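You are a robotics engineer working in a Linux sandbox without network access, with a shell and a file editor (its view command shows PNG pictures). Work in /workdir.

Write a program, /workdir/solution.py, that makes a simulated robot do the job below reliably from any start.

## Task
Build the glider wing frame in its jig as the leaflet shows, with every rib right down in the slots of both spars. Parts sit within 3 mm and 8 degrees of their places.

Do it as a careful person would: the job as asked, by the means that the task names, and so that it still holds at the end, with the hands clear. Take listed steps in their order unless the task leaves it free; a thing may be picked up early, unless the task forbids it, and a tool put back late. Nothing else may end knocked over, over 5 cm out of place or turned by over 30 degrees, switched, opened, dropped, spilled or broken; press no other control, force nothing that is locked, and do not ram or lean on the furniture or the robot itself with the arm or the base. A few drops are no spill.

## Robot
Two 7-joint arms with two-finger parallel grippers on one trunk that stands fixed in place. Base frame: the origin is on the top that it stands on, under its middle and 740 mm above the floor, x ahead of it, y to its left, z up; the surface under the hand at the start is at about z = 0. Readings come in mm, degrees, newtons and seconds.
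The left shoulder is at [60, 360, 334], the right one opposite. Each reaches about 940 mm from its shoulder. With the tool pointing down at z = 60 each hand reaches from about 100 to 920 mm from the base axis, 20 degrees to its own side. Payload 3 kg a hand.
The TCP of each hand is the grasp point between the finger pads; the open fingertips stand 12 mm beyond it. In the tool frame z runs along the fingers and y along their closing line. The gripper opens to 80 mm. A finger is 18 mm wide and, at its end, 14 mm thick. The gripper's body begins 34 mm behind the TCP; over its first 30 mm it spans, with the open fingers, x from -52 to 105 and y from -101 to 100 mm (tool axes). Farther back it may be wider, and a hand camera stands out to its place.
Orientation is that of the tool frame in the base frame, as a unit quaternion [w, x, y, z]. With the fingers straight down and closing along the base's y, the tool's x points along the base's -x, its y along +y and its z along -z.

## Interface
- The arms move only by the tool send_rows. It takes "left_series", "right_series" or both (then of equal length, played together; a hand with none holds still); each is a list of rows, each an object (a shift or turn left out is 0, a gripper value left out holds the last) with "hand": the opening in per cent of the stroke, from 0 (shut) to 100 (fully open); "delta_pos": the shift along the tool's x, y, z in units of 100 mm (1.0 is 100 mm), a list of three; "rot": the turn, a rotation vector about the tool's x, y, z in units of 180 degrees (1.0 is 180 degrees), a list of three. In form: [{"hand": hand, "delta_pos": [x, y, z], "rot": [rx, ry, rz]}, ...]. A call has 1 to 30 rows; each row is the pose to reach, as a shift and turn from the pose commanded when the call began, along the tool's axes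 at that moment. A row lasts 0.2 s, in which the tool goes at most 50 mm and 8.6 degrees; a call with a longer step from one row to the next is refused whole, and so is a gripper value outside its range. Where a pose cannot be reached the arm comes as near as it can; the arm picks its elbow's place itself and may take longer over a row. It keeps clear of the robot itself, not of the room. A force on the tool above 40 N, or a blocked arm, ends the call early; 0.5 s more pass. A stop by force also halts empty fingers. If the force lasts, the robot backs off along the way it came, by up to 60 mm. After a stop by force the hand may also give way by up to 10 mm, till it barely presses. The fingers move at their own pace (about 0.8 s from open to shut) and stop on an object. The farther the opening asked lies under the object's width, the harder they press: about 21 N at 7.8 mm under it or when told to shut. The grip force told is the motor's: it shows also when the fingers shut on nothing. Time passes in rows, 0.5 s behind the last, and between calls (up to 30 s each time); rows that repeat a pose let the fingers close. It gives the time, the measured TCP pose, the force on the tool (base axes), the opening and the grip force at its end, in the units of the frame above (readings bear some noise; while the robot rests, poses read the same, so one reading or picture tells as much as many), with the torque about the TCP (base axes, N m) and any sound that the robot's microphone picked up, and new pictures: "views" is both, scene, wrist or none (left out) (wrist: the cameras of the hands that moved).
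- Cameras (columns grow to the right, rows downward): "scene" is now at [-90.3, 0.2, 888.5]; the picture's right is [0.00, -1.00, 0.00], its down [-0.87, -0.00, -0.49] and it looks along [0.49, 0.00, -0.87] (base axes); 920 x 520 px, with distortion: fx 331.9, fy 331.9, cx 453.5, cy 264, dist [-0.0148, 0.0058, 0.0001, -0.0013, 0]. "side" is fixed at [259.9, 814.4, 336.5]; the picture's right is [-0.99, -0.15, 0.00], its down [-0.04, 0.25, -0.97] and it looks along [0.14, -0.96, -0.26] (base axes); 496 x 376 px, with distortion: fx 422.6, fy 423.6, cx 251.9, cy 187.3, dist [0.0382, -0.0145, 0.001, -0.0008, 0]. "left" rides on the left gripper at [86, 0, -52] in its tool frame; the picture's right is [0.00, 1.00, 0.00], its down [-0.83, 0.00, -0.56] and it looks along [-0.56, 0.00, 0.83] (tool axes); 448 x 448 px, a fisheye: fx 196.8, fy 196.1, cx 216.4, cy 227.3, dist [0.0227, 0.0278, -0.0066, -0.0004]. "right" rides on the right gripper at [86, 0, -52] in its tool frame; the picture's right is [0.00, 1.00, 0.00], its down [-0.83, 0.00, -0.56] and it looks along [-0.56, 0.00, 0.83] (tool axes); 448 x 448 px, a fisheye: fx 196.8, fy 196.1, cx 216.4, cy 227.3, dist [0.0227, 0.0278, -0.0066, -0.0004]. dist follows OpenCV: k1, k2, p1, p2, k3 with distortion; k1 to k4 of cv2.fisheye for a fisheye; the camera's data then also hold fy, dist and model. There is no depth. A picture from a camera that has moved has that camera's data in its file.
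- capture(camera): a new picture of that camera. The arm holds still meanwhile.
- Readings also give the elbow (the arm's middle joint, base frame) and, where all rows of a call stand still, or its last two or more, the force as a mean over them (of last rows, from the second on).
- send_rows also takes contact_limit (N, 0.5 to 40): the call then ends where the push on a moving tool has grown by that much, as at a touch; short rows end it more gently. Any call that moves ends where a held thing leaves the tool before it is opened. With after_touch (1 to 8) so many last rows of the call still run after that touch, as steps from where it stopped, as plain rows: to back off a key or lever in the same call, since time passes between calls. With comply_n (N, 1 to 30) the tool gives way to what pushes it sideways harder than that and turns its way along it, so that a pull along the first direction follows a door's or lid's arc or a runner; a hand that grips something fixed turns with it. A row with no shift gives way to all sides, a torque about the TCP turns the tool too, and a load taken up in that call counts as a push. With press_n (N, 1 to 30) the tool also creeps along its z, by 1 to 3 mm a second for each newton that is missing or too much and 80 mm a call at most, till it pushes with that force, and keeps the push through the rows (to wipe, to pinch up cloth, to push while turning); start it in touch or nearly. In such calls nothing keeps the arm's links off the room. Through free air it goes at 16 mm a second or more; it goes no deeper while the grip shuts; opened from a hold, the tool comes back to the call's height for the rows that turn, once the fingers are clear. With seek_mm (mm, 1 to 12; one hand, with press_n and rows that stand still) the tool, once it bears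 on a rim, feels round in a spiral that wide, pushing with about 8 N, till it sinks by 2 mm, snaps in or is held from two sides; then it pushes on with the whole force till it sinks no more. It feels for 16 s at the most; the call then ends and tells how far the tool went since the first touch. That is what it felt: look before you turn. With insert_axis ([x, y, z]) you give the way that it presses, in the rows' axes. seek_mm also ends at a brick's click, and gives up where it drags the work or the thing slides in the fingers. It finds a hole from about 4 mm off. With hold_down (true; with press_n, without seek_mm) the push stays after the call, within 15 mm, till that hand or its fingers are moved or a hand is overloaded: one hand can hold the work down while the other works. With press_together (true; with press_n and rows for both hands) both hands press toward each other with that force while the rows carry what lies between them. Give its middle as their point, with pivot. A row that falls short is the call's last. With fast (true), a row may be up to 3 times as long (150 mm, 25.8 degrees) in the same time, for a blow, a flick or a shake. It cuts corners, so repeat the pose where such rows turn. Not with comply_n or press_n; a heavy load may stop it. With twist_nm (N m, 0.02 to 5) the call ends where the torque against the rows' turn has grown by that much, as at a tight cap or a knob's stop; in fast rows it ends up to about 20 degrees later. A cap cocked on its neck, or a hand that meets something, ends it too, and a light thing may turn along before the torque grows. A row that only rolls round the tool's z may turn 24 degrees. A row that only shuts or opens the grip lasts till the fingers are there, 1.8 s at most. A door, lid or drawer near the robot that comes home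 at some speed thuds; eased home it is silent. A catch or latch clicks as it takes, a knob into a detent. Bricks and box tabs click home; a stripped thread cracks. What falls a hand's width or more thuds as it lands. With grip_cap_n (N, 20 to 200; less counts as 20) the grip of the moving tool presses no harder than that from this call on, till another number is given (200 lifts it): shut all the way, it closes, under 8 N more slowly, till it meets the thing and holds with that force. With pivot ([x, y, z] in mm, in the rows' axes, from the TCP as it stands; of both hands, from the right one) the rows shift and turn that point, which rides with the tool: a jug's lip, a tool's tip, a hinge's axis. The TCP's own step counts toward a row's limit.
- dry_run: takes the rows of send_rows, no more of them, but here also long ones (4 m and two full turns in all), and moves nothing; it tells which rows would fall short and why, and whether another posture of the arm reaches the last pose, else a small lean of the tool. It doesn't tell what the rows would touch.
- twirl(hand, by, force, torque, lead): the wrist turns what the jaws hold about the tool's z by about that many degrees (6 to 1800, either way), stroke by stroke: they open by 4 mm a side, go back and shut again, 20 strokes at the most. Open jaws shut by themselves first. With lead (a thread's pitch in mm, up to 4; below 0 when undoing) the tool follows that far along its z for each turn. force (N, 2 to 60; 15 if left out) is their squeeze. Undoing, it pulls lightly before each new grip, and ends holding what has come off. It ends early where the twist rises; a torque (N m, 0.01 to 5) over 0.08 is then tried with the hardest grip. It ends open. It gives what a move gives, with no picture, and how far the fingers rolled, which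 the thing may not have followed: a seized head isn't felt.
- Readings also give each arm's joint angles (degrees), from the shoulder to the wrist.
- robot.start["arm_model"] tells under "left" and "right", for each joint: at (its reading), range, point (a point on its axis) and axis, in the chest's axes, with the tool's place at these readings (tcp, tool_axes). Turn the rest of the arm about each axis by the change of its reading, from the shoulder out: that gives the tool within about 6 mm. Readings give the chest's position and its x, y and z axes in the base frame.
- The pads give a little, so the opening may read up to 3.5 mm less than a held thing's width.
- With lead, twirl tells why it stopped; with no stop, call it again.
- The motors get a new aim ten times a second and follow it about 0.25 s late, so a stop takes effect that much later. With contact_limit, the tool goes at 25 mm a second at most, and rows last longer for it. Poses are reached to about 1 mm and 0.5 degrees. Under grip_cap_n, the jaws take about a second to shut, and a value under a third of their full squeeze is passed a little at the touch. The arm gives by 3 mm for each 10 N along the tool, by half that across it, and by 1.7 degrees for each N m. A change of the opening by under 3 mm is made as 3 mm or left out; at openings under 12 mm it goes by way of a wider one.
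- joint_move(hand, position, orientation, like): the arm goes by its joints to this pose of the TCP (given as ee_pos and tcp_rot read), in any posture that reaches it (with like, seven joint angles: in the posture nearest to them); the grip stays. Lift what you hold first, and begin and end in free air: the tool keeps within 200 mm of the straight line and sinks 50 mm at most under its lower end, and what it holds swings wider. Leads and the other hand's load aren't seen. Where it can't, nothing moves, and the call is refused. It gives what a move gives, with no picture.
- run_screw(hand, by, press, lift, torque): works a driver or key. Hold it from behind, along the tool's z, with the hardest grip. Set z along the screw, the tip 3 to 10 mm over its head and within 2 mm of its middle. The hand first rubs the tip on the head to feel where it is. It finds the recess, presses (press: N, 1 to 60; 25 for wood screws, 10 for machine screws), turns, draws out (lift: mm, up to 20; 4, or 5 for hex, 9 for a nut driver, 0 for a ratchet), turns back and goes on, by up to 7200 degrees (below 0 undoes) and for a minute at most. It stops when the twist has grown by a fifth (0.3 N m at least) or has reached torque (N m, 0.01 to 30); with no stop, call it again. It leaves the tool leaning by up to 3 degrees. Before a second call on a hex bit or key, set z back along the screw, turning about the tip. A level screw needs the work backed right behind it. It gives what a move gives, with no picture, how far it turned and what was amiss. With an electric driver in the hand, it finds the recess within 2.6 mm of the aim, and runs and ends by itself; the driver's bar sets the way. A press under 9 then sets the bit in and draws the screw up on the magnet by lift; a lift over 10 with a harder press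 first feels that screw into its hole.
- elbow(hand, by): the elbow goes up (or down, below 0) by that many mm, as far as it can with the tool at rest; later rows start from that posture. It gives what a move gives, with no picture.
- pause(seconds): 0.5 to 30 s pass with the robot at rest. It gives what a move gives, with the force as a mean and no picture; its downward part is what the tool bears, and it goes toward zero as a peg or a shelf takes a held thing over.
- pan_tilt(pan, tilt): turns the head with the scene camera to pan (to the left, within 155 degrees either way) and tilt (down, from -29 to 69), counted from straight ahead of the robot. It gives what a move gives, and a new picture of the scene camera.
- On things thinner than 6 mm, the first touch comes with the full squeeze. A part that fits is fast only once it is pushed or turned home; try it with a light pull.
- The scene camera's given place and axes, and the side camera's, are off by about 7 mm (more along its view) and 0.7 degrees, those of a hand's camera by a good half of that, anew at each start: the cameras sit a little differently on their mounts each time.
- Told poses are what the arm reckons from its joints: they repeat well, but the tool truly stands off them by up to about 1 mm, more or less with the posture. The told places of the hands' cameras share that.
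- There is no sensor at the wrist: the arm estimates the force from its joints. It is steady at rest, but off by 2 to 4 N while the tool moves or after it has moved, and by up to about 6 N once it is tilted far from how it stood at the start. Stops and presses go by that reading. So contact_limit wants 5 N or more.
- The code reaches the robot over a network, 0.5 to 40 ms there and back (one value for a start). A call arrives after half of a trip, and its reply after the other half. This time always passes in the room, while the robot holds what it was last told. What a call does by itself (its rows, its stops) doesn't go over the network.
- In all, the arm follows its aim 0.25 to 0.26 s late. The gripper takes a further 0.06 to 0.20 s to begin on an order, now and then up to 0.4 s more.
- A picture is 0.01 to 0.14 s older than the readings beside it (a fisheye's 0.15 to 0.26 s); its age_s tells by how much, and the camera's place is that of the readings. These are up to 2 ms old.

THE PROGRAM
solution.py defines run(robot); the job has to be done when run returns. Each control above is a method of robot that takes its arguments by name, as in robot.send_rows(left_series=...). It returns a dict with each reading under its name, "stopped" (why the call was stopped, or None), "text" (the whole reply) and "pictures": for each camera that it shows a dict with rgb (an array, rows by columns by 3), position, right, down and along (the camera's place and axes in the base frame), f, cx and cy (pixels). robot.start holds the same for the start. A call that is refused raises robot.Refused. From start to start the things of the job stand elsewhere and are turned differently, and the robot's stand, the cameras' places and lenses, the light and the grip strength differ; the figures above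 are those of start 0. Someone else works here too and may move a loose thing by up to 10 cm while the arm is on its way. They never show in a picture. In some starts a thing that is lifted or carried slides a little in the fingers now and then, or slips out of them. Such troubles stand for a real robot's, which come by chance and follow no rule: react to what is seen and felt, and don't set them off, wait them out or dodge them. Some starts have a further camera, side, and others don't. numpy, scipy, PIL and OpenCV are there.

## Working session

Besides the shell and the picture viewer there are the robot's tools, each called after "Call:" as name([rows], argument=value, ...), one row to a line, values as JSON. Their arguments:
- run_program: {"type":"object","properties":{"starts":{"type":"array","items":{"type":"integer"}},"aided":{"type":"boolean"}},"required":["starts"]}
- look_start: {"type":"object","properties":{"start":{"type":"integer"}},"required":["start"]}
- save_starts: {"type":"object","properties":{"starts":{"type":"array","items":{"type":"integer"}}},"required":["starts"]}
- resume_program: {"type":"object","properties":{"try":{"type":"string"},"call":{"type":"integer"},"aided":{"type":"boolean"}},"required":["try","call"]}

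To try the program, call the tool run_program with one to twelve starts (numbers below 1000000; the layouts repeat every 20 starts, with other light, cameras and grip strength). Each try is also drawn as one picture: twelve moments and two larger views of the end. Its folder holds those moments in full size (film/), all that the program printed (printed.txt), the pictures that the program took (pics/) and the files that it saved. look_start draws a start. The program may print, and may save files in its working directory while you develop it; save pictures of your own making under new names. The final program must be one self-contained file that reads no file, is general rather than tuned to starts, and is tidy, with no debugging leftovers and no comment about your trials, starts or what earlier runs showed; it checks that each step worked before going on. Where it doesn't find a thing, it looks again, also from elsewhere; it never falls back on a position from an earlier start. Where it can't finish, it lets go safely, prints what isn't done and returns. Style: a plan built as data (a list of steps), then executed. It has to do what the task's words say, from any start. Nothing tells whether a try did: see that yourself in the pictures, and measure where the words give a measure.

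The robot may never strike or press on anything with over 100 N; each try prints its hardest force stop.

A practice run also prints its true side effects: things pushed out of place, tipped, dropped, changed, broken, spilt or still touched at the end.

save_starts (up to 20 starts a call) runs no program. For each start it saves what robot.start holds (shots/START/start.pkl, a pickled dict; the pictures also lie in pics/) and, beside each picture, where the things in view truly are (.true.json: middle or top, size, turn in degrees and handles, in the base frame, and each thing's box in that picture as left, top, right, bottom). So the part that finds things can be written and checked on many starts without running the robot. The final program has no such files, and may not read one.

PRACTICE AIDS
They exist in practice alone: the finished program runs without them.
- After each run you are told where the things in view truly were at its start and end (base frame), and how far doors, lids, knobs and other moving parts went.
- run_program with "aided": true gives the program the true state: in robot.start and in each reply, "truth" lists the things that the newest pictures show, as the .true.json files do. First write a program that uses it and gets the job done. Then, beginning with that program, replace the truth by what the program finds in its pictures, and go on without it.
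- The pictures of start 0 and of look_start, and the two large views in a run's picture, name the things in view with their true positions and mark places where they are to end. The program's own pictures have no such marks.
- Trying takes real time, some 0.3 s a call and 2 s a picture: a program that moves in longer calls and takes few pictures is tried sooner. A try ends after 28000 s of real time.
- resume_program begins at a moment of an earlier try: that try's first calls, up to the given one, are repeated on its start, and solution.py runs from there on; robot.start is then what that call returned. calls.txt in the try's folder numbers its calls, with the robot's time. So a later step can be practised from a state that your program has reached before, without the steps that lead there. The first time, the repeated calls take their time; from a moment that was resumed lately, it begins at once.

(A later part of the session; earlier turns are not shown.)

Call:
resume_program(try="038_start19", call=203, aided=true)

```text
start 19: the program ran to its end; ended at 469 s after 131 calls; force stops 0; side effects: none; picture: runs/041_start19/film.png
truly, at the start (base frame, mm): main spar middle [521.0, -55.0, 20.0], turned -90.0 degrees; rear spar middle [485.0, -55.0, 17.0], turned -90.0 degrees; wing rib middle [367.0, 290.0, 22.0], turned -90.0 degrees; wing rib middle [375.0, 245.0, 24.0], turned -90.0 degrees; wing rib middle [371.0, 200.0, 23.0], turned -90.0 degrees; wing rib middle [371.0, -310.0, 23.0], turned -90.0 degrees; wing rib middle [367.0, -355.0, 22.0], turned -90.0 degrees; wing rib middle [375.0, -400.0, 24.0], turned -90.0 degrees; carbon tube middle [449.0, -55.0, 14.0], turned -90.0 degrees; servo saddle middle [625.0, -228.0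, 20.0], turned 13.0 degrees; leaflet middle [647.0, 44.0, 133.0], turned -90.0 degrees; balsa carton middle [500.0, 420.0, 30.0], turned 0.0 degrees; film carton middle [500.0, -530.0, 30.0], turned -180.0 degrees
truly, at the end (base frame, mm): main spar middle [255.0, -55.0, 19.0], turned -90.0 degrees; rear spar middle [317.0, -55.0, 16.0], turned -90.0 degrees; wing rib middle [367.0, 290.0, 22.0], turned -90.0 degrees; wing rib middle [295.0, -85.0, 25.0], turned -90.0 degrees; wing rib middle [291.0, -145.0, 24.0], turned -90.0 degrees; wing rib middle [291.0, 34.0, 24.0], turned -90.0 degrees; wing rib middle [367.0, -355.0, 22.0], turned -90.0 degrees; wing rib middle [295.0, -25.0, 25.0], turned -90.0 degrees; carbon tube middle [449.0, -55.0, 14.0], turned -90.0 degrees; servo saddle middle [625.0, -228.0, 20.0], turned 13.0 degrees; balsa carton middle [500.0, 420.0, 30.0], turned 0.0 degrees; leaflet middle [647.0, 44.0, 133.0], turned -90.0 degrees; clip-in motor middle [524.0, 666.0, 35.0], turned -90.0 degrees
The wing frame is built.
```

```bash
cd /workdir && grep -v "refine .* rib\|grasp" $(ls -d runs/* | tail -1)/log.txt | cut -c1-200
```

```text
   0.0 STEP right white rib into both spars call 0 cpu 1
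 318.0   took white rib gap 5.5 slip [-0.05  0.   -0.39  0.   -0.14  0.  ] call 10
 329.6     press 269,-157 -> -0.2 | 10.3/-0 7.1/0 4.8/1 2.1/-0 -0.1/2 -0.2/10 -0.1/0 | xy [-0.34 -0.49]
 330.6   level [-0.06  0.   -0.21 -0.   -0.14 -0.  ]
 332.9     refine frame v [2] [255.5 -55.1   9. ][ 0.   0.  -0.5] step [ 1.1  -0.54  0.   -0.    0.    0.06] share 0.75
 332.9   home [ 256.1 -145.3   39.5][ 0.1  8.1 -0.5] gap 5.5 call 22
 342.8     press 256,-145 -> 5.0 | 18.2/-0 17.9/3 15.6/6 14.4/10 12.3/13 9.7/14 7.0/13 5.0/12 5.1/-1 | xy [ 0.14 -0.09]
 355.7     press 318,-140 -> 2.2 | 12.1/0 9.7/-1 6.4/0 5.9/8 2.2/7 4.5/1 | xy [-0.29  0.43]
 368.2     press 251,-139 -> 0.1 | 5.5/0 3.2/-1 1.7/5 0.3/8 0.1/16 0.1/20 2.2/-1 | xy [ 0.   -0.39]
 381.3     press 318,-140 -> 0.3 | 2.5/1 0.6/2 0.5/10 0.4/17 0.3/20 0.3/23 2.2/-0 | xy [0.01 0.23]
 383.2 STEP left white rib into both spars call 64 cpu 4
 400.6   took white rib gap 5.6 slip [-0.43  0.   -0.38  0.   -0.01  0.  ] call 74
 413.0     press 271,47 -> -0.2 | 10.0/0 7.4/-0 4.6/0 1.4/-0 -0.1/5 -0.1/8 -0.2/10 0.1/-0 | xy [ 0.45 -0.1 ]
 414.1   level [-0.45  0.   -0.15  0.   -0.01 -0.  ]
 416.4     refine frame v [5] [254.  -55.5   9.2][ 0.   0.  -0.9] step [-0.42 -1.    0.22  0.   -0.   -0.29] share 0.86
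 416.4   home [255.1  34.6  39.6][-0.1  8.  -0.5] gap 5.6 call 87
 426.2     press 255,35 -> 4.5 | 19.3/-0 18.4/8 18.2/10 15.2/11 12.3/12 9.6/12 9.4/21 4.5/11 4.8/0 | xy [-0.53 -0.3 ]
 440.4     press 320,40 -> 6.4 | 12.3/1 10.1/3 9.5/7 8.2/11 6.7/15 6.4/20 7.7/0 | xy [1.86 0.31]
 452.9     press 253,41 -> 0.8 | 6.2/0 5.0/5 4.5/12 1.8/11 0.8/18 0.8/20 2.8/1 | xy [ 0.66 -0.  ]
 467.2     press 320,40 -> 0.9 | 6.9/0 3.8/1 1.1/1 1.0/7 0.9/15 0.9/20 0.9/21 3.0/-0 | xy [0.66 0.21]
 469.2 END cpu 8
```

```bash
cd /workdir; for r in 035_start0 035_start8 036_start1 036_start12 036_start14 036_start19 038_start1 038_start19; do echo == $r; awk '/STEP .* rib into/{n=$3" "$4; c=0} /STEP every/{exit} /press 3[12][0-9],/{ if(n!="" && c<3 && (c==0 || last>4)) {print n, substr($0,12,150)}; c++; last=$5}' runs/$r/log.txt | awk '{ if ($6>3.3) print }'; done
```

```text
== 035_start0
== 035_start8
== 036_start1
== 036_start12
== 036_start14
== 036_start19
== 038_start1
== 038_start19
right white press 318,-140 -> 7.3 | 12.9/-1 9.5/-0 8.1/2 7.8/9 7.6/16 7.3/21 8.7/-1 | xy [ 0.41 -0.77]
right white press 318,-140 -> 7.7 | 8.2/4 8.0/11 7.8/19 7.7/21 9.2/1 | xy [ 0.01 -0.07]
right white press 318,-140 -> 6.3 | 8.6/-2 7.5/3 6.6/8 6.5/16 6.4/24 6.3/29 7.1/-1 | xy [ 0.21 -0.17]
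right white press 318,-140 -> 6.7 | 12.5/-1 9.2/-0 7.1/2 6.9/10 6.7/17 6.7/21 8.7/-2 | xy [-0.09 -0.77]
right white press 318,-140 -> 6.2 | 6.7/2 6.5/8 6.4/14 6.3/19 6.2/22 7.2/0 | xy [ 0.71 -0.27]
right white press 318,-140 -> 6.4 | 7.0/2 6.7/10 6.6/17 6.6/23 6.5/28 6.4/33 8.5/-0 | xy [-0.09 -0.37]
right white press 318,-140 -> 6.7 | 12.3/-0 9.0/-2 7.1/1 6.9/9 6.8/16 6.7/19 6.7/24 7.7/-0 | xy [-0.19 -0.67]
right white press 318,-140 -> 6.8 | 7.2/1 7.0/9 6.9/17 6.8/20 6.8/22 7.9/-1 | xy [0.01 0.13]
right white press 318,-140 -> 6.4 | 7.2/-0 6.9/7 6.8/15 6.6/22 6.4/27 6.4/29 8.5/-1 | xy [ 0.41 -0.57]
right white press 318,-140 -> 6.6 | 12.7/2 9.4/1 7.0/3 6.8/11 6.7/16 6.6/21 8.4/-0 | xy [ 0.21 -0.37]
right white press 318,-140 -> 6.7 | 7.2/2 7.0/9 6.8/16 6.7/21 8.4/0 | xy [-0.29 -0.37]
right white press 318,-140 -> 6.5 | 7.0/1 6.8/8 6.7/16 6.5/24 6.5/26 6.5/29 7.8/-1 | xy [-0.49 -0.57]
```

```bash
cd /workdir; ls; ls dev runs | head -100; wc -l src/*; cat src/a_geometry.py src/d_arm.py
```

```text
all.png
dev
pics
runs
shots
solution.py
src
start0
z.png
z2.png
dev:
base.py
cal0.py
cc.py
colstat.py
core.py
dv.py
e20.py
e24.py
e28.py
fake.py
he0L.pkl
he0left.pkl
he0right.pkl
lib0.py
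lib1.py
log.py
mk.py
prof.py
prof2.py
res.py
t1.py
t10.py
t11.py
t12.py
t13.py
t14.py
t2.py
t3.py
t4.py
t5.py
t6.py
t7.py
t8.py
t9.py
t_find.py
t_sad.py
tr.py
viz.py
vz.py
x1.py
xp.py

runs:
002_start1
003_start0
004_start0
005_start0
006_start0
007_start0
008_start0
009_start0
010_start0
011_start0
012_start0
013_start0
014_start0
015_start0
016_start0
017_start0
018_start0
019_start0
020_start0
021_start0
022_start0
023_start0
024_start0
025_start0
026_start0
026_start1
026_start2
026_start3
027_start10
027_start11
027_start12
027_start13
027_start14
027_start15
027_start4
027_start5
027_start6
027_start7
027_start8
027_start9
028_start0
029_start0
030_start0
031_start0
032_start0
033_start0
034_start0
035_start0
035_start8
036_start1
036_start12
036_start14
036_start19
037_start19
038_start1
038_start19
  159 src/a_geometry.py
  259 src/b_vision.py
  153 src/c_kit.py
  133 src/d_arm.py
  501 src/e_bench.py
   51 src/f_plan.py
 1256 total
import copy
import itertools
from dataclasses import dataclass

import cv2
import numpy as np
from scipy.ndimage import gaussian_filter1d
from scipy.optimize import least_squares
from scipy.spatial.transform import Rotation

# ---------------------------------------------------------------- geometry (mm, degrees)

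X, Y, Z = np.eye(3)


def turn(axis, degrees):
    return Rotation.from_rotvec(np.radians(degrees) * np.asarray(axis, float)).as_matrix()


def unit(v):
    return v / (np.linalg.norm(v, axis=-1, keepdims=True) + 1e-12)


def ramp(value, low, high):
    return np.clip((value - low) / (high - low), 0, 1)


class Pose:
    """A rigid motion: first the turn R, then the shift p."""

    def __init__(self, p=(0, 0, 0), R=np.eye(3)):
        self.p, self.R = np.array(p, float), np.array(R, float)

    def __call__(self, points):
        return np.asarray(points, float) @ self.R.T + self.p

    def __mul__(self, other):
        return Pose(self(other.p), self.R @ other.R)

    def inv(self):
        return Pose(-self.R.T @ self.p, self.R.T)

    def shifted(self, by):
        return Pose(self.p + by, self.R)

    def nudged(self, step):
        """Moved along and about its own axes: three shifts, three turns."""
        return self * Pose(step[:3], Rotation.from_rotvec(np.radians(step[3:6])).as_matrix())

    def to(self, other):
        """The step for nudged() that leads to the other pose."""
        d = self.inv() * other
        return np.r_[d.p, np.degrees(Rotation.from_matrix(d.R).as_rotvec())]

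    def off(self, other):
        """Distance and angle to the other pose."""
        return np.linalg.norm(self.to(other).reshape(2, 3), axis=1)

    @property
    def yaw(self):
        return float(np.degrees(np.arctan2(self.R[1, 0], self.R[0, 0])))


class Prism:
    """An outline in its frame's x-z plane (counter-clockwise), drawn out along y from y0 to y1."""

    def __init__(self, outline, y0, y1, frame=Pose()):
        self.outline, self.frame = np.array(outline, float), frame
        self.low = np.insert(self.outline.min(0), 1, y0)
        self.high = np.insert(self.outline.max(0), 1, y1)
        self.mask = np.zeros(np.ceil((self.high - self.low)[::-2] * 4 + 9).astype(int), np.uint8)
        cv2.fillPoly(self.mask, [np.round((self.outline - self.low[::2] + 1) * 64).astype(np.int32)], 1, shift=4)
        self.mask = cv2.erode(self.mask, np.ones((3, 3), np.uint8))

    def blocks(self, start, end):
        """Which of the sight lines from the points start to the point end pass through it."""
        way = np.where(np.abs(end - start) < 1e-6, 1e-6, end - start)
        a, b = (self.low + 0.2 - start) / way, (self.high - 0.2 - start) / way
        enter, leave = np.minimum(a, b).max(1).clip(0), np.maximum(a, b).min(1).clip(None, 1)
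        hit = enter < leave
        if hit.any():
            t = enter[hit, None] + (leave - enter)[hit, None] * np.linspace(0, 1, 24)
            inside = start[hit, None] + way[hit, None] * t[..., None]
            cell = np.round((inside - self.low + 1) * 4).astype(int)
            hit[hit] = self.mask[cell[..., 2], cell[..., 0]].any(1)
        return hit

    def edges(self, spacing):
        """Rows of a point on an edge, the edge's direction and the normals of its two faces; and a weight for each row.

        A long straight edge weighs no more than one of 16 points.
        """
        corners = np.insert(self.outline, 1, 0, axis=1)
        sides = np.roll(corners, -1, 0) - corners
        normals = np.cross(Y, unit(sides))
        y0, y1 = self.low[1], self.high[1]
        edges = []
        for corner, side, normal, before in zip(corners, sides, normals, np.roll(normals, 1, 0)):
            n = int(round(np.linalg.norm(side) / spacing))
            edges += [[(corner + (i + 0.5) / n * side + y * Y, unit(side), normal, s * Y) for i in range(n)] for y, s in ((y0, -1), (y1, 1))]
            n = max(int(12.5 / spacing), int(round((y1 - y0) / spacing)), 1)
            edges.append([(corner + y * Y, Y, normal, before) for y in np.linspace(y0, y1, n + 2)[1:-1]])
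        rows = np.array([row for edge in edges for row in edge]) @ self.frame.R.T
        rows[:, 0] += self.frame.p
        return rows, [min(1, 16 / len(edge)) for edge in edges for _ in edge]


def box(x0, x1, y0, y1, z0, z1, frame=Pose()):
    return Prism([(x0, z0), (x1, z0), (x1, z1), (x0, z1)], y0, y1, frame)


class Shape:
    """A body made of prisms, with points along its edges."""

    def __init__(self, *prisms, spacing=2.5):
        self.prisms = prisms
        rows, self.weight = map(np.concatenate, zip(*[prism.edges(spacing) for prism in prisms]))
        self.points, self.along, self.face_a, self.face_b = rows.transpose(1, 0, 2)

    def lengthwise(self):
        """The shape for a view along it: edges that run with the view, close to its middle, do not count."""
        shape = copy.copy(self)
        shape.weight = self.weight * ((np.abs(self.along[:, 1]) > 0.9) | (np.abs(self.points[:, 1]) > 10))
        return shape


def joined(bodies):
    """One shape made of the bodies, a list of (shape, pose)."""
    return Shape(*[Prism(p.outline, p.low[1], p.high[1], pose * p.frame) for shape, pose in bodies for p in shape.prisms])


def hidden(points, eye, bodies):
    """Which points are hidden from the eye by the bodies."""
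    out = np.zeros(len(points), bool)
    for shape, pose in bodies:
        for prism in shape.prisms:
            back = (pose * prism.frame).inv()
            out |= prism.blocks(back(points), back(eye))
    return out


def clearance(points, bodies):
    """The least distance from the points to boxes round the bodies; below 0 where they overlap."""
    least = np.inf
    for shape, pose in bodies:
        for prism in shape.prisms:
            local = (pose * prism.frame).inv()(points)
            beyond = np.maximum(prism.low - local, local - prism.high)
            least = min(least, (np.linalg.norm(beyond.clip(0), axis=1) + beyond.max(1).clip(None, 0)).min())
    return least


def between(start, end, pace, turn_pace):
    """Evenly spaced poses from start (left out) to end, at most pace and turn_pace apart."""
    step = start.to(end)
    count = int(np.ceil(max(*(start.off(end) / (pace, turn_pace)), 1)))
    return [start.nudged(step * (n + 1) / count) for n in range(count)]


# ---------------------------------------------------------------- the arms

HAND_POINTS = Shape(
    Prism([(-102, -100), (102, -100), (102, -48), (98, -39), (88, -33.5), (-88, -33.5), (-98, -39), (-102, -48)], -26, 26, ACROSS),
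    Prism([(26, -100), (108, -85), (108, -45), (72, -45)], -15, 15),
    box(-54, -26, -16, 16, -84, -42),
    Prism([(50 * np.cos(a), 50 * np.sin(a)) for a in np.radians(range(0, 360, 45))], -260, -100, Pose(R=turn(X, 90))),
    spacing=12).points
FINGER_POINTS = Shape(Prism([(0, 12), (0, -34), (26, -34), (26, -28), (14, -5), (14, 12)], -9, 9, ACROSS), spacing=3).points


def finger_points(opening):
    one = FINGER_POINTS + Y * opening / 2
    return np.r_[one, one * (1, -1, 1)]


def hand_cover(gap):
    """Palm and fingers as they hide things from the hand's camera, a little generous."""
    sections = [(11, gap / 2 - 0.3, gap / 2 + 17, -10, 13.5), (12, gap / 2 + 1, gap / 2 + 28, -36, -9)]
    fingers = [box(-half, half, *sorted((s * inner, s * outer)), z0, z1) for half, inner, outer, z0, z1 in sections for s in (-1, 1)]
    return Shape(*fingers, box(-30, 26, -104, 104, -110, -31), spacing=100)


def attitude(yaw=0, pitch=0, roll=0):
    """The tool pointing down, then turned and leant. Unturned, it has its camera on the robot's side."""
    return turn(Z, yaw) @ turn(Y, pitch) @ turn(X, roll) @ turn(Y, 180)


def heading(tool):
    return float(np.degrees(np.arctan2(-tool.R[0, 1], tool.R[1, 1])))


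class Trouble(Exception):
    """Something did not go as planned."""


class Arm:
    """One arm: its readings, the pose it was last sent to, its camera and what it holds."""

    def __init__(self, robot, side):
        self.robot, self.side = robot, side
        self.sign = 1 if side == 'left' else -1
        self.shoulder, self.bias = np.array([60, 360 * self.sign, 334]), np.zeros(3)
        self.read(robot.start)
        self.aim = self.pose
        self.mount = self.pose.inv() * View(robot.start['pictures'][side]).pose
        self.kind = self.held = self.source = None

    def read(self, reply):
        w, *xyz = reply[f'{self.side}_tcp_rot']
        self.pose = Pose(reply[f'{self.side}_ee_pos'] + self.bias, Rotation.from_quat([*xyz, w]).as_matrix())
        self.push = reply[f'{self.side}_force'][2]
        self.gap = reply[f'{self.side}_finger_gap']
        self.joints = list(reply[f'{self.side}_joint angles'])

    def correct(self, shift):
        """Shifts all readings, so that both arms agree on where things are."""
        self.bias, self.pose, self.aim = self.bias + shift, self.pose.shifted(shift), self.aim.shifted(shift)

    def twist(self, tool):
        """About how far the last joint is from its middle in this pose."""
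        x, y, _ = tool.p - self.shoulder
        return abs(np.degrees(np.arctan2(y, x)) - heading(tool))

    def strain(self, tool):
        """By how many mm or degrees the pose lies outside the arm's easy reach."""
        wrist = tool((0, 0, -210)) - self.shoulder
        span = np.hypot(np.hypot(*wrist[:2]) - 88, wrist[2])
        return max(0, 235 - span, span - 690, self.twist(tool) - 150)

    def send(self, poses, opening=None, **options):
        """Sends the tool through the poses, one to a row, and returns the last reply."""
        hand = {} if opening is None else {'hand': opening / 0.8}
        for first in range(0, len(poses), 30):
            some = poses[first:first + 30]
            rows = [{'delta_pos': (step[:3] / 100).tolist(), 'rot': (step[3:] / 180).tolist(), **hand} for step in map(self.aim.to, some)]
            reply = self.robot.send_rows(**{f'{self.side}_series': rows}, **options)
            self.read(reply)
            self.aim = self.pose if reply['stopped'] else some[-1]
            if reply['stopped']:
                break
        if self.kind and self.gap < self.kind.width - 3:
            name, self.kind = self.kind.name, None
            raise Trouble(f'the {name} has slipped out of the fingers')
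        return reply

    def move(self, *goals, pace=45, opening=None, **options):
        """Moves through free air by way of the goals, and checks that the hand has arrived."""
        poses = [pose for start, end in zip((self.aim, *goals), goals) for pose in between(start, end, pace, 8)]
        stopped = self.send(poses, opening, **options)['stopped']
        if stopped or (self.aim.off(self.pose) > (4, 3)).any():
            self.aim = self.pose
            raise Trouble(f'the {self.side} hand did not arrive ({stopped or "out of reach"})')
        self.aim = self.aim.nudged(0.4 * self.aim.to(self.pose))

    def unwind(self):
        """Turns the upper arm so that the elbow leans a little inward, away from the room's walls."""
        swing, lift, roll = self.joints[:3]
        inward = 20 * self.sign
        if abs(roll - inward) > 10:
            x, y, z, w = Rotation.from_matrix(self.aim.R).as_quat().tolist()
            self.read(self.robot.joint_move(hand=self.side, position=(self.aim.p - self.bias).tolist(), orientation=[w, x, y, z],
                                            like=[swing + roll - inward, lift, inward] + self.joints[3:]))

    def grip(self, opening):
        self.send([self.aim] * 4, opening)

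    def look(self):
        view = View(self.send([self.aim] * 2, views='wrist')['pictures'][self.side])
        view.pose, view.covers = self.pose * self.mount, [(hand_cover(self.gap), self.pose)]
        return view

    def press(self, home, goal, force):
        """Sinks straight toward home, till goal mm above it or till it pushes with the force.

        Under a push the arm gives outward from its shoulder, so the aim leans against that.
        Takes the push off again and returns the height reached.
        """
        rows, ease = (2, 0.5) if self.kind else (4, 2.0)
        free, drift, outward = self.push, np.zeros(3), unit((home.p - self.shoulder) * (1, 1, 0))
        asked = height = self.pose.p[2] - home.p[2]
        while height > goal + 0.7 and asked > goal - 12 and self.push - free < force:
            asked -= np.clip(min(height - goal, 0.3 * (force + 2 - self.push + free)), 1.2, 3)
            drift = (drift - 0.5 * (self.pose.p - home.p) * (1, 1, 0)).clip(-1, 1)
            step = self.aim.to(home.shifted(drift - 0.12 * max(self.push - free, 0) * outward + asked * Z))
            stopped = self.send([self.aim.nudged(step * (n + 1) / rows) for n in range(rows)])['stopped']
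            height = min(height, self.pose.p[2] - home.p[2])
            if stopped:
                break
        self.send(between(self.aim, Pose(self.pose.p + ease * Z, self.aim.R), 3, 8))
        return height
```

```bash
cd /workdir; cat src/e_bench.py
```

```text
# ---------------------------------------------------------------- finding, taking and fitting parts

HEAD_TURNS = [(0, 0), (18, -4), (-18, -4), (0, -12)]
LOOSE_SEARCH = [(0, 0), (0, 1.5), (0, -1.5), (-1.5, 0), (1.5, 0), (0, 3), (0, -3)]
RIB_STARTED = 6.8   # no higher than this over its seat, a rib is in the main spar's slot


@dataclass
class Grasp:
    """How to take a part: the tool's pose, the way up from there, and the part's pose in the tool."""
    tool: Pose
    up: np.ndarray
    held: Pose
    opening: float

    @property
    def ready(self):
        return self.tool.shifted(45 * self.up)


class Bench:
    """What is known of the bench, and the skills for working at it."""

    def __init__(self, robot):
        self.robot = robot
        self.left, self.right = Arm(robot, 'left'), Arm(robot, 'right')
        self.head_error = Pose()
        self.jig = self.leaflet = None
        self.loose = {kind: [] for kind in KINDS}
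        self.seated, self.emptied = [], []
        self.last_arm = self.left

    # -- what stands where

    def fitted(self):
        """The parts already in their seats, as bodies."""
        return [(kind.shape, self.jig * seat) for kind, seat in self.seated]

    def fixed(self):
        return [(JIG_SHAPE, self.jig), (LEAFLET_SHAPE, self.leaflet)] + self.fitted()

    def lookalikes(self):
        """What has the colours of loose parts but is none."""
        return [(JIG_RIM, self.jig), (LEAFLET_SHAPE, self.leaflet)] + self.fitted()

    def is_seated(self, seat):
        return any(seat is other for _, other in self.seated)

    def missing(self, kind):
        return kind.count - sum(other is kind for other, _ in self.seated)

    def bodies(self, without=None):
        """All that can hide a part or be knocked, but for the loose part with the pose without."""
        loose = [(kind.shape, pose) for kind, poses in self.loose.items() for pose in poses[:self.missing(kind)] if pose is not without]
        return self.fixed() + loose

    def room(self, arm, tool, points, bodies):
        """How far these points of the tool stay from everything, up to 20 mm; less where the pose strains the arm."""
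        return min(clearance(tool(points), bodies + [(KEEP_OUT, self.jig)]), 20 - 10 * arm.strain(tool))

    # -- moving about

    def travel(self, arm, goal, opening=None):
        """Takes the hand to the goal by the first of several ways that keeps clear, else by the clearest."""
        def raised(pose):
            return pose.shifted(max(0, 120 - pose.p[2]) * Z)

        def in_aisle(pose):
            return raised(pose).shifted((175 - self.jig.inv()(pose.p)[0]) * self.jig.R @ X)

        start, bodies = arm.aim, self.bodies()
        points = np.r_[HAND_POINTS, finger_points(max(arm.gap, opening or 0))[::5]]
        if arm.kind:
            points = np.r_[points, arm.held(arm.kind.shape.points[::3])]
        halfway = Pose((in_aisle(start).p + in_aisle(goal).p) / 2, attitude((heading(start) + heading(goal)) / 2))
        enough = min(self.room(arm, pose, points, bodies) for pose in (start, goal)) - 1
        best = (-np.inf, None)
        for way in ([goal], [raised(start), raised(goal), goal], [raised(start), in_aisle(start), halfway, in_aisle(goal), raised(goal), goal]):
            room = min(self.room(arm, pose, points, bodies) for a, b in zip([start] + way, way) for pose in between(a, b, 25, 15))
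            best = max(best, (room, way), key=lambda option: option[0])
            if room >= enough:
                break
        arm.move(*best[1], pace=30 if arm.kind else 45, opening=opening)

    def parking(self, arm):
        return self.jig * Pose((265, 340 * arm.sign, 250), attitude())

    def park(self, *arms):
        for arm in arms:
            if arm.aim.off(self.parking(arm))[0] > 10:
                self.travel(arm, self.parking(arm))
            arm.unwind()

    def draw_back(self):
        """Takes both hands from where they began, first toward the robot and then to the sides."""
        for arm in (self.left, self.right):
            arm.move(arm.aim.shifted((min(0, 500 - arm.aim.p[0]), 0, 20)), self.parking(arm), opening=22)

    # -- the head's camera

    def head_views(self, first=0):
        """Pictures from the head, each time turned another way."""
        middle = self.jig((150, 0, 0)) if self.jig else 400 * X
        for pan, tilt in HEAD_TURNS[first:] + HEAD_TURNS[:first]:
            reply = self.robot.pan_tilt(pan=float(np.degrees(np.arctan2(middle[1], middle[0] + 90)) + pan), tilt=62 + tilt)
            view = View(reply['pictures']['scene'])
            view.pose = view.pose * self.head_error
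            yield view

    def spot_jig(self):
        """A view from the head that shows the jig, and the jig's pose in it."""
        for view in self.head_views():
            for _, rough in sweep([view], GREEN, JIG_PATTERN, [], (450, 0), 400, 3, np.arange(-90, 90, 1.5), (BOARD_HEIGHT,))[:2]:
                pose, share = fit_lines(JIG_LINES, rough, [view], [], (5, 5, 0, 0, 0, 2), np.zeros(6), (3, 2))
                if share > 0.45:
                    return view, pose
        raise Trouble('the jig is not to be seen')

    def find_jig(self):
        self.jig = self.spot_jig()[1]

    def find_leaflet(self):
        for view in self.head_views():
            for score, pose in sweep([view], INK, LEAFLET_PATTERN, [(JIG_SHAPE, self.jig)], (550, 0), 300, 2, range(-45, 46))[:1]:
                if score > 0.45:
                    self.leaflet = pose
                    return
        raise Trouble('the leaflet is not to be seen')

    def calibrate_head(self):
        """Corrects the head's camera till it sees the jig where the hands' cameras do."""
        view, seen = self.spot_jig()
        told, view.pose = view.pose, self.jig * seen.inv() * view.pose
        fit_lines(JIG_LINES, self.jig, [view], [], np.zeros(6), (7, 7, 10, 0.5, 0.5, 0.5), (2, 2))
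        self.head_error = self.head_error * told.inv() * view.pose

    def take_stock(self, attempt=0):
        """Lists for each kind the places where such a part is seen, the likeliest first.

        Later attempts look with the head turned another way, and with the hands' cameras.
        """
        views = [next(self.head_views(attempt % len(HEAD_TURNS)))]
        if attempt > 1:
            views += [self.left.look(), self.right.look()]
        masks = self.lookalikes() if attempt else self.fixed()
        for kind in filter(self.missing, KINDS):
            yaws, lifts = np.arange(-90, 90 if kind.reversible else 270, 1.5), (0 if kind is SADDLE else 8,)
            peaks = [peak for view in views for peak in sweep([view], kind.paint, kind.pattern, masks, self.jig((170, 0, 0)), 430, 3, yaws, lifts)]
            self.loose[kind] = []
            for score, pose in sorted(peaks, key=lambda peak: -peak[0]):
                taken = [(kind.shape, other) for other in self.loose[kind]] + [(KEEP_OUT, self.jig)]
                if score > 0.3 and clearance(pose([kind.middle]), taken) > 10:
                    self.loose[kind].append(pose if abs(pose.yaw) <= 90 else kind.turned(pose, 180))

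    # -- the hands' cameras

    def calibrate(self, side):
        """Shows the jig's lines to a hand's camera from several sides: this fixes both the camera and the jig."""
        arm = getattr(self, side)
        for height in (90, 125):
            views = []
            for yaw, pitch in ((-55, 25), (0, 14), (90, 28), (90, -15)):
                R = attitude(-arm.sign * yaw, pitch)
                self.travel(arm, self.jig * Pose((45, 0, height) + turn(Z, -arm.sign * yaw) @ (pitch + 20, 0, 0), R))
                views.append(arm.look())
            yaws = self.jig.yaw + np.arange(-4, 4.1, 0.5)
            for _, rough in sweep(views, GREEN, JIG_PATTERN, [], self.jig.p, 50, 1.5, yaws, (BOARD_HEIGHT,))[:1]:
                pose, share = fit_lines(JIG_LINES, rough, views, [], (10, 10, 2, 0, 0, 2), (4, 4, 4, 0.5, 0.5, 0.5), (12, 6, 3, 2))
                if share > 0.6:
                    arm.mount = arm.pose.inv() * views[-1].pose
                    if arm is self.left:
                        self.jig = Pose((*pose.p[:2], BOARD_HEIGHT), pose.R)
                    arm.correct(self.jig.p - pose.p)
                    self.park(arm)
                    return
        raise Trouble(f"the {side} hand's camera does not make out the jig's lines")

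    def viewpoint(self, arm, kind, pose):
        """A pose of the tool from which its camera sees the whole part, from above and from one side."""
        points, bodies, cover = np.r_[HAND_POINTS, finger_points(arm.gap)[::5]], self.bodies(), hand_cover(arm.gap)
        part, options = pose(kind.shape.points[::7]), []
        for yaw, pitch, bearing, height in itertools.product(range(0, 360, 45), (0, 14), (0, 180, 45, 135, 225, 315), (140, 175)):
            R = attitude(pose.yaw + yaw, pitch)
            tool = Pose(pose(kind.middle + 75 * turn(Z, bearing) @ Y) + height * Z - R @ arm.mount.p, R)
            camera = tool * arm.mount
            seen = (unit(part - camera.p) @ camera.R[:, 2] > 0.55) & ~hidden(part, camera.p, [(cover, tool)])
            cost = 30 * (1 - seen.mean()) + 0.03 * (height - 140) + 4 * bool(bearing % 180)
            cost += 0.01 * arm.twist(tool) + 0.005 * np.linalg.norm(tool.p - self.jig((100, 0, 0)))
            options.append((self.room(arm, tool, points, bodies) - cost, tool))
        merit, tool = max(options, key=lambda option: option[0])
        if merit < 0:
            raise Trouble(f'there is no room to look at the {kind.name}')
        return tool

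    def match(self, kind, pose, views, others):
        """Fits an upright part that stands within a few mm of the pose. Returns its pose and how well it fits."""
        yaw = 600 / kind.length
        for spans, blur in (((8, 5, 7, 0, 0, yaw), 1.5), ((3, 1.5, 2.5, 0, 0, yaw / 3), 1), ((12, 0, 0, 0, 0, 0), 1)):
            pose = align(kind.painted, kind.paint, pose, views, others + [(kind.shape, pose)], spans, blur)
        return refine(kind.shape, pose, views, others, (2, 2, 2, 0.5, 0.2, 2))

    def recognise(self, kind, view, near, others):
        """The pose of the part that the view shows within a hand's width or so of the place near, or None."""
        yaws = np.arange(0, 180 if kind.reversible else 360, 1.0)
        peaks = sweep([view], kind.paint, kind.pattern, self.lookalikes(), near(kind.middle), 170, 2, yaws, (0, 8))[:2]
        turns = (0, 90) if kind is SADDLE else (0,) if kind.reversible else (0, 180)
        fits = [self.match(kind, kind.turned(start, yaw), [view], others) for start in [near] + [peak for _, peak in peaks] for yaw in turns]
        pose, share = max(fits, key=lambda fit: fit[1])
        return pose if share > 0.5 else None

    def confirm(self, kind, view, pose, others):
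        """Corrects the part's place across and its turn in a view along it. Returns its pose and how well it fits."""
        pose = align(kind.painted, kind.paint, pose, [view], others + [(kind.shape, pose)], (0, 2, 0, 0, 0, 150 / kind.length))
        return refine(kind.shape, pose, [view], others, (0.2, 2, 0.1, 0.5, 0.1, 2))

    # -- taking a part

    def plan_grasp(self, arm, kind, pose, others, seat=None, least=0.25):
        """The grasp with enough room, both here and at the seat, that leans least; None if there is none."""
        options = []
        for way, (rank, (pitch, roll)) in itertools.product(kind.twins(pose), enumerate(kind.leans)):
            held = Pose(kind.grip, attitude(0, pitch)).inv()
            tipped = Pose(way.p + kind.width / 2 * abs(np.sin(np.radians(roll))) * Z, turn(Z, way.yaw) @ turn(X, roll))
            tool, up = tipped * held.inv(), tipped.R @ Z
            hand = min(self.room(arm, at, HAND_POINTS, others) for at in (tool, tool.shifted(45 * up)))
            if seat:
                hand = min(hand, self.room(arm, self.seat_for(arm, kind, seat, held) * held.inv(), HAND_POINTS, self.fixed()))
            for opening, aside in itertools.product(kind.openings, (0, 1, -1)):
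                grasp = Grasp(tool * Pose(aside * Y), up, held, opening)
                tips = grasp.tool(finger_points(opening))
                fingers = min(clearance(tips, others + [(kind.shape, pose)]), tips[:, 2].min())
                options.append((min(hand / 10, fingers / 2.5, 1) - 0.005 * rank - 0.05 * abs(aside) - 1e-4 * arm.twist(tool), grasp))
        merit, grasp = max(options, key=lambda option: option[0])
        return grasp if merit > least else None

    def seat_for(self, arm, kind, seat, held):
        """The part's pose in its seat, the way round that suits the arm."""
        return min(kind.twins(self.jig * seat), key=lambda pose: arm.twist(pose * held.inv()))

    def pick(self, kind, seat):
        """Takes a loose part of the kind and returns the arm that holds it.

        Of two ribs it takes the one across the jig from the seat. A place where the hand finds nothing is struck off.
        """
        self.park(self.left, self.right)
        places = self.loose[kind]
        for _ in range(8):
            if not places:
                break
            index = min(range(len(places[:self.missing(kind)])), key=lambda n: self.jig.inv()(places[n].p)[1] * seat.p[1])
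            rough, others = places[index], self.bodies(without=places[index])
            arm = self.right if self.jig.inv()(rough(kind.middle))[1] < -150 else self.left
            self.park(self.left if arm is self.right else self.right)
            self.travel(arm, self.viewpoint(arm, kind, rough), kind.openings[0])
            places[index] = pose = self.recognise(kind, arm.look(), rough, others)
            if not pose:
                del places[index]
                continue
            if np.linalg.norm(pose(kind.middle) - rough(kind.middle)) > 40:
                continue
            grasp = self.plan_grasp(arm, kind, pose, others, seat)
            if not grasp:
                places[index] = self.set_aside(arm, kind, pose, others, seat)
                continue
            self.travel(arm, grasp.ready, grasp.opening)
            pose, share = self.confirm(kind, arm.look(), pose, others)
            grasp = self.plan_grasp(arm, kind, pose, others, seat)
            if share > 0.35 and grasp:
                places[index] = pose
                self.take(arm, kind, grasp)
                self.emptied.append((kind.shape, places.pop(index)))
                return arm
        raise Trouble(f'no {kind.name} is to be found')

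    def straddle(self, arm, kind, grasp):
        """Lowers the open fingers round the part. Where a tip catches at a narrow gap, it tries a little to either side."""
        self.travel(arm, grasp.ready, grasp.opening)
        for aside in (0, 1, -1, 2, -2):
            tool = grasp.tool * Pose(aside * Y)
            near = tool.shifted(15 * grasp.up)
            arm.send(between(arm.aim, near, 10, 8) + between(near, tool, 5, 8), contact_limit=12)
            short = arm.pose.off(tool)[0]
            if short < 3:
                return
            if short > 10:
                break
        raise Trouble(f'the fingers meet something at the {kind.name}')

    def take(self, arm, kind, grasp, play=1.5):
        """Closes the fingers on the part, which may lie askew by play mm between them, and lifts it."""
        self.straddle(arm, kind, grasp)
        arm.grip(0)
        if not -3 < arm.gap - kind.width < play:
            arm.grip(grasp.opening)
            raise Trouble(f'the fingers have missed the {kind.name}')
        slip = grasp.held.to(arm.pose.inv() * grasp.tool * grasp.held)
        arm.kind, arm.held, arm.source = kind, grasp.held.nudged(slip * (1, 0, 1, 0, 1, 0)), grasp
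        arm.move(arm.aim.shifted(15 * grasp.up), pace=5)
        arm.move(grasp.ready, pace=15)

    def set_down(self, arm, pose, up=Z):
        """Lowers the held part into the pose, or till it touches, and lets go."""
        home = pose * arm.held.inv()
        self.travel(arm, home.shifted(45 * up))
        arm.send(between(arm.aim, home.shifted(15 * up), 10, 8) + between(home.shifted(15 * up), home, 2, 8), contact_limit=10)
        self.let_go(arm, arm.source.opening, 45 * up)

    def let_go(self, arm, opening, away):
        arm.kind = None
        arm.grip(opening)
        arm.move(arm.aim.shifted(2 * unit(away)), arm.aim.shifted(away), pace=15)

    def set_aside(self, arm, kind, pose, others, seat):
        """Moves the saddle, held by its ends, to the nearest place with room to take it properly. Returns that place."""
        holds = (pose * Pose(R=turn(Z, 90 + skew)) for skew in (0, 15, -15, 28, -28, 40, -40) if kind is SADDLE)
        grasp = next(filter(None, (self.plan_grasp(arm, SADDLE_BY_ENDS, hold, others, least=0.75) for hold in holds)), None)
        moves = sorted(itertools.product(range(-200, 1, 25), range(-75, 76, 25), range(-60, 61, 30)), key=np.linalg.norm)
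        for dx, dy, yaw in moves if grasp else ():
            place = Pose(pose.p + self.jig.R @ (dx, dy, 0), turn(Z, yaw) @ pose.R)
            tool = place * pose.inv() * grasp.tool
            if (self.room(arm, tool, HAND_POINTS, others) > 12 and clearance(place(kind.shape.points[::3]), others + self.emptied) > 20
                    and all(self.plan_grasp(arm, kind, kind.turned(place, skew), others, seat, 0.9) for skew in (-12, 12))):
                self.take(arm, SADDLE_BY_ENDS, grasp, play=20)
                self.set_down(arm, tool * arm.held)
                return place
        raise Trouble(f'there is no room to take the {kind.name}')

    # -- fitting a part

    def level(self, arm, seat):
        """Rests the held rib on top of both spars, beside its slots. That undoes a swing in the fingers and tells its height there."""
        rest = self.jig * seat * Pose((9, 12 * np.sign(seat.p[1]), 19.4), turn(Y, 5.5))
        home = rest * arm.held.inv()
        self.travel(arm, home.shifted(35 * Z))
        arm.move(home.shifted(14 * Z), pace=6, contact_limit=12)
        height = arm.press(home, -5, 8)
        arm.held = home.shifted(height * Z).inv() * rest
        arm.move(arm.aim.shifted(20 * Z), pace=10)

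    def line_up(self, arm, seat, height, slack):
        """Holds the part this high over its seat and measures both in one picture. slack: how far it may have moved in the fingers.

        Returns the pose in which the tool has the part in its seat.
        """
        kind, frame, jig = arm.kind, self.fitted(), self.jig
        seat = jig.inv() * self.seat_for(arm, kind, seat, arm.held)
        over = (jig * seat * arm.held.inv()).shifted(height * Z)
        if arm.aim.off(over)[0] > 40:
            self.travel(arm, over.shifted(25 * Z))
        arm.move(over, pace=10, contact_limit=12)
        view, pose = arm.look(), arm.pose * arm.held
        for share, blur, doubt in ((1, 1.5, 0.1), (1 / 3, 1, 0.02)):
            pose = align(kind.shape.lengthwise(), kind.paint, pose, [view], [], np.multiply(slack, share), blur, doubt)
        pose, _ = refine(kind.shape, pose, [view], frame, np.maximum(np.multiply(slack, 0.12), (0, 0.4, 0.3, 0.5, 0.2, 0.3)))
        arm.held = arm.pose.inv() * pose
        if len(frame) >= 2:
            jig, _ = refine(joined([(other.shape, at) for other, at in self.seated]), jig, [view], [(kind.shape, pose)], (1, 1, 0.3, 0, 0, 0.2))
        return jig * seat * arm.held.inv()

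    def try_at(self, arm, home, offset, height, goal, force):
        """Lowers the held part from the height toward goal, at an offset from its seat. Returns the height reached."""
        spot = home.shifted(self.jig.R @ (*offset, 0))
        arm.send(between(arm.aim, spot.shifted(height * Z), 3, 8) + [spot.shifted(height * Z)])
        return arm.press(spot, goal, force)

    def insert(self, arm, seat, clear):
        """Lowers a part that fits loosely from the height clear into its seat. Where it bears on something, it is lifted and measured anew."""
        for offset in LOOSE_SEARCH:
            home = self.line_up(arm, seat, clear + 8, (9, 0, 8, 0, 12 if arm.kind is SADDLE else 6, 0))
            if self.try_at(arm, home, offset, clear + 2, -5, 11) < clear / 3:
                return
            arm.send(between(arm.aim, arm.aim.shifted((home.p[2] + clear + 15 - arm.aim.p[2]) * Z), 5, 8))
        raise Trouble(f'the {arm.kind.name} does not go into its seat')

    def start_rib(self, arm, seat):
        """Pushes the held rib, nose down, onto the main spar. Its notch grips the spar, so from then on it is not drawn back."""
        for along in (0, -1.5, 1.5):
            self.level(arm, seat)
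            home = self.line_up(arm, seat * Pose(R=turn(Y, -6)), 28, (8, 0, 0, 0, 0, 0))
            height = self.try_at(arm, home, (along, 0), 22, RIB_STARTED - 1.3, 22)
            if height < 14:
                return self.find_slot(arm, Pose((arm.pose.p[0], *home.p[1:]), home.R), height)
            arm.send(between(arm.aim, home.shifted(40 * Z), 5, 8))
        raise Trouble(f'the {arm.kind.name} does not go onto the main spar')

    def find_slot(self, arm, home, height):
        """Works a rib that bears on the rim of its slot along the spar, each way in turn, till it sinks in."""
        def slid():
            return (arm.pose.p - home.p) @ self.jig.R @ Y

        before = np.inf
        for way in (arm.sign, -arm.sign, arm.sign):
            pull = 1.3
            while height > RIB_STARTED and way * slid() < 3.5 and pull < 12:
                sinking = height < before - 0.7
                pull += 0 if sinking else 1.2
                before, height = height, self.try_at(arm, home, (0, slid() if sinking else way * pull), height, RIB_STARTED - 1.3, 22)

    def release(self, arm, seat, away):
        """Leaves the held part in its seat."""
        self.seated.append((arm.kind, seat))
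        self.last_arm = arm
        self.let_go(arm, max(13, 1.6 * arm.kind.width), away * Z)

    def lay(self, kind, seat, clear):
        """Fits a spar, the tube or the saddle, which goes home while it is held."""
        if not self.is_seated(seat):
            arm = self.pick(kind, seat)
            self.insert(arm, seat, clear)
            self.release(arm, seat, 50)
        return self.check(self.last_arm, kind, seat)

    def slot_in(self, kind, seat):
        """Fits a rib, which is started while it is held and then pressed home."""
        if not self.is_seated(seat):
            arm = self.pick(kind, seat)
            self.start_rib(arm, seat)
            self.release(arm, seat, 20)
        self.press_home(self.last_arm, kind, seat, 13)

    def press_home(self, arm, kind, seat, proud):
        """Presses a rib, which stands up to proud mm high, into both spars in turn with one fingertip."""
        outline = kind.shape.points[:, ::2]

        def press(x, above, goal, force):
            under = outline[np.abs(outline[:, 0] - x) < 9]
            tips = self.jig * seat * Pose((x, 5.5, (under[:, 1] + np.tan(np.radians(10)) * (under[:, 0] - x)).max()), attitude(0, 10))
            home = tips.nudged((0, 0, -12, 0, 0, 0))
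            over = Pose((*home.p[:2], BOARD_HEIGHT + outline[:, 1].max() + 12 + proud + 8), home.R)
            if arm.aim.off(over)[0] > 100:
                self.travel(arm, over.shifted(20 * Z), 0)
            arm.move(over, pace=25, opening=0)
            arm.move(home.shifted((above + 2) * Z), pace=4)
            height = arm.press(home, goal, force)
            arm.move(over, pace=10)
            return height

        rear = press(REAR_AT, proud, 2.5, 20) if proud > 5 else proud
        main = min(proud, 6)
        for force in (20, 28, 32):
            main = press(-5, main + 1, -3, force)
            rear = press(REAR_AT, rear + 1, -3, force)
            if max(main, rear) < 1.4:
                break
        arm.move(arm.aim.shifted(30 * Z))
        if not all(-2 < height < 2.2 for height in (main, rear)):
            raise Trouble(f'the {kind.name} stands {main:.1f} mm high at the main spar and {rear:.1f} mm at the rear one')

    def press_ribs(self):
        """Feels that each rib is still right down, and presses it again."""
        self.park(self.right)
        for kind, seat in sorted((part for part in self.seated if not part[0].reversible), key=lambda part: part[1].p[1]):
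            self.press_home(self.left, kind, seat, 4)

    def check(self, arm, kind, seat):
        """Looks whether a fitted part is in its seat, and returns how far along itself it is off."""
        pose = self.jig * seat
        self.travel(arm, self.viewpoint(arm, kind, pose))
        view, others = arm.look(), [(other.shape, self.jig * at) for other, at in self.seated if at is not seat]
        start = align(kind.painted, kind.paint, pose, [view], others + [(kind.shape, pose)], (25 if kind is TUBE else 5, 0, 0, 0, 0, 0))
        seen, share = refine(kind.shape, start, [view], others, (2, 0.7, 0.5, 1, 0.3, 0.3))
        off = np.abs(pose.to(seen))
        if share < 0.35 or (off > (30 if kind is TUBE else 3, 3, 3, 8, 3, 3)).any():
            self.seated.remove((kind, seat))
            raise Trouble(f'the {kind.name} is not in its seat')
        return pose.to(seen)[0]

    def lay_tube(self, kind, seat, clear):
        """Lays the tube in the notches, and slides it along them till it stands out alike at both ends."""
        off, held = self.lay(kind, seat, clear), Pose(kind.grip, attitude()).inv()
        arm = self.last_arm
        tool = self.seat_for(arm, kind, seat, held) * held.inv()
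        for _ in range(3):
            if abs(off) < 1.3:
                break
            self.travel(arm, tool.shifted(45 * Z), 13)
            arm.move(tool, pace=10, contact_limit=12)
            arm.grip(0)
            arm.move(tool.shifted(-off * (self.jig * seat).R @ X), pace=2)
            self.let_go(arm, 13, 50 * Z)
            off = self.check(arm, kind, seat)
        if abs(off) > 2:
            raise Trouble(f'the {kind.name} lies {abs(off):.1f} mm off the middle')

    def hands_clear(self):
        """Puts back what a hand still holds, lifts the hands off the work and parks them."""
        for arm in (self.left, self.right):
            if arm.aim.p[2] < 90:
                arm.move(arm.aim.shifted(2 * Z), arm.aim.shifted(-35 * arm.aim.R @ Z), pace=6)
            if arm.kind:
                self.set_down(arm, arm.source.tool * arm.source.held, arm.source.up)
            self.park(arm)

    def recover(self, attempt):
        """Makes ready for another attempt: hands clear, and a fresh look at where the parts are."""
        if self.jig:
            self.hands_clear()
        if self.leaflet:
            self.take_stock(attempt)
```

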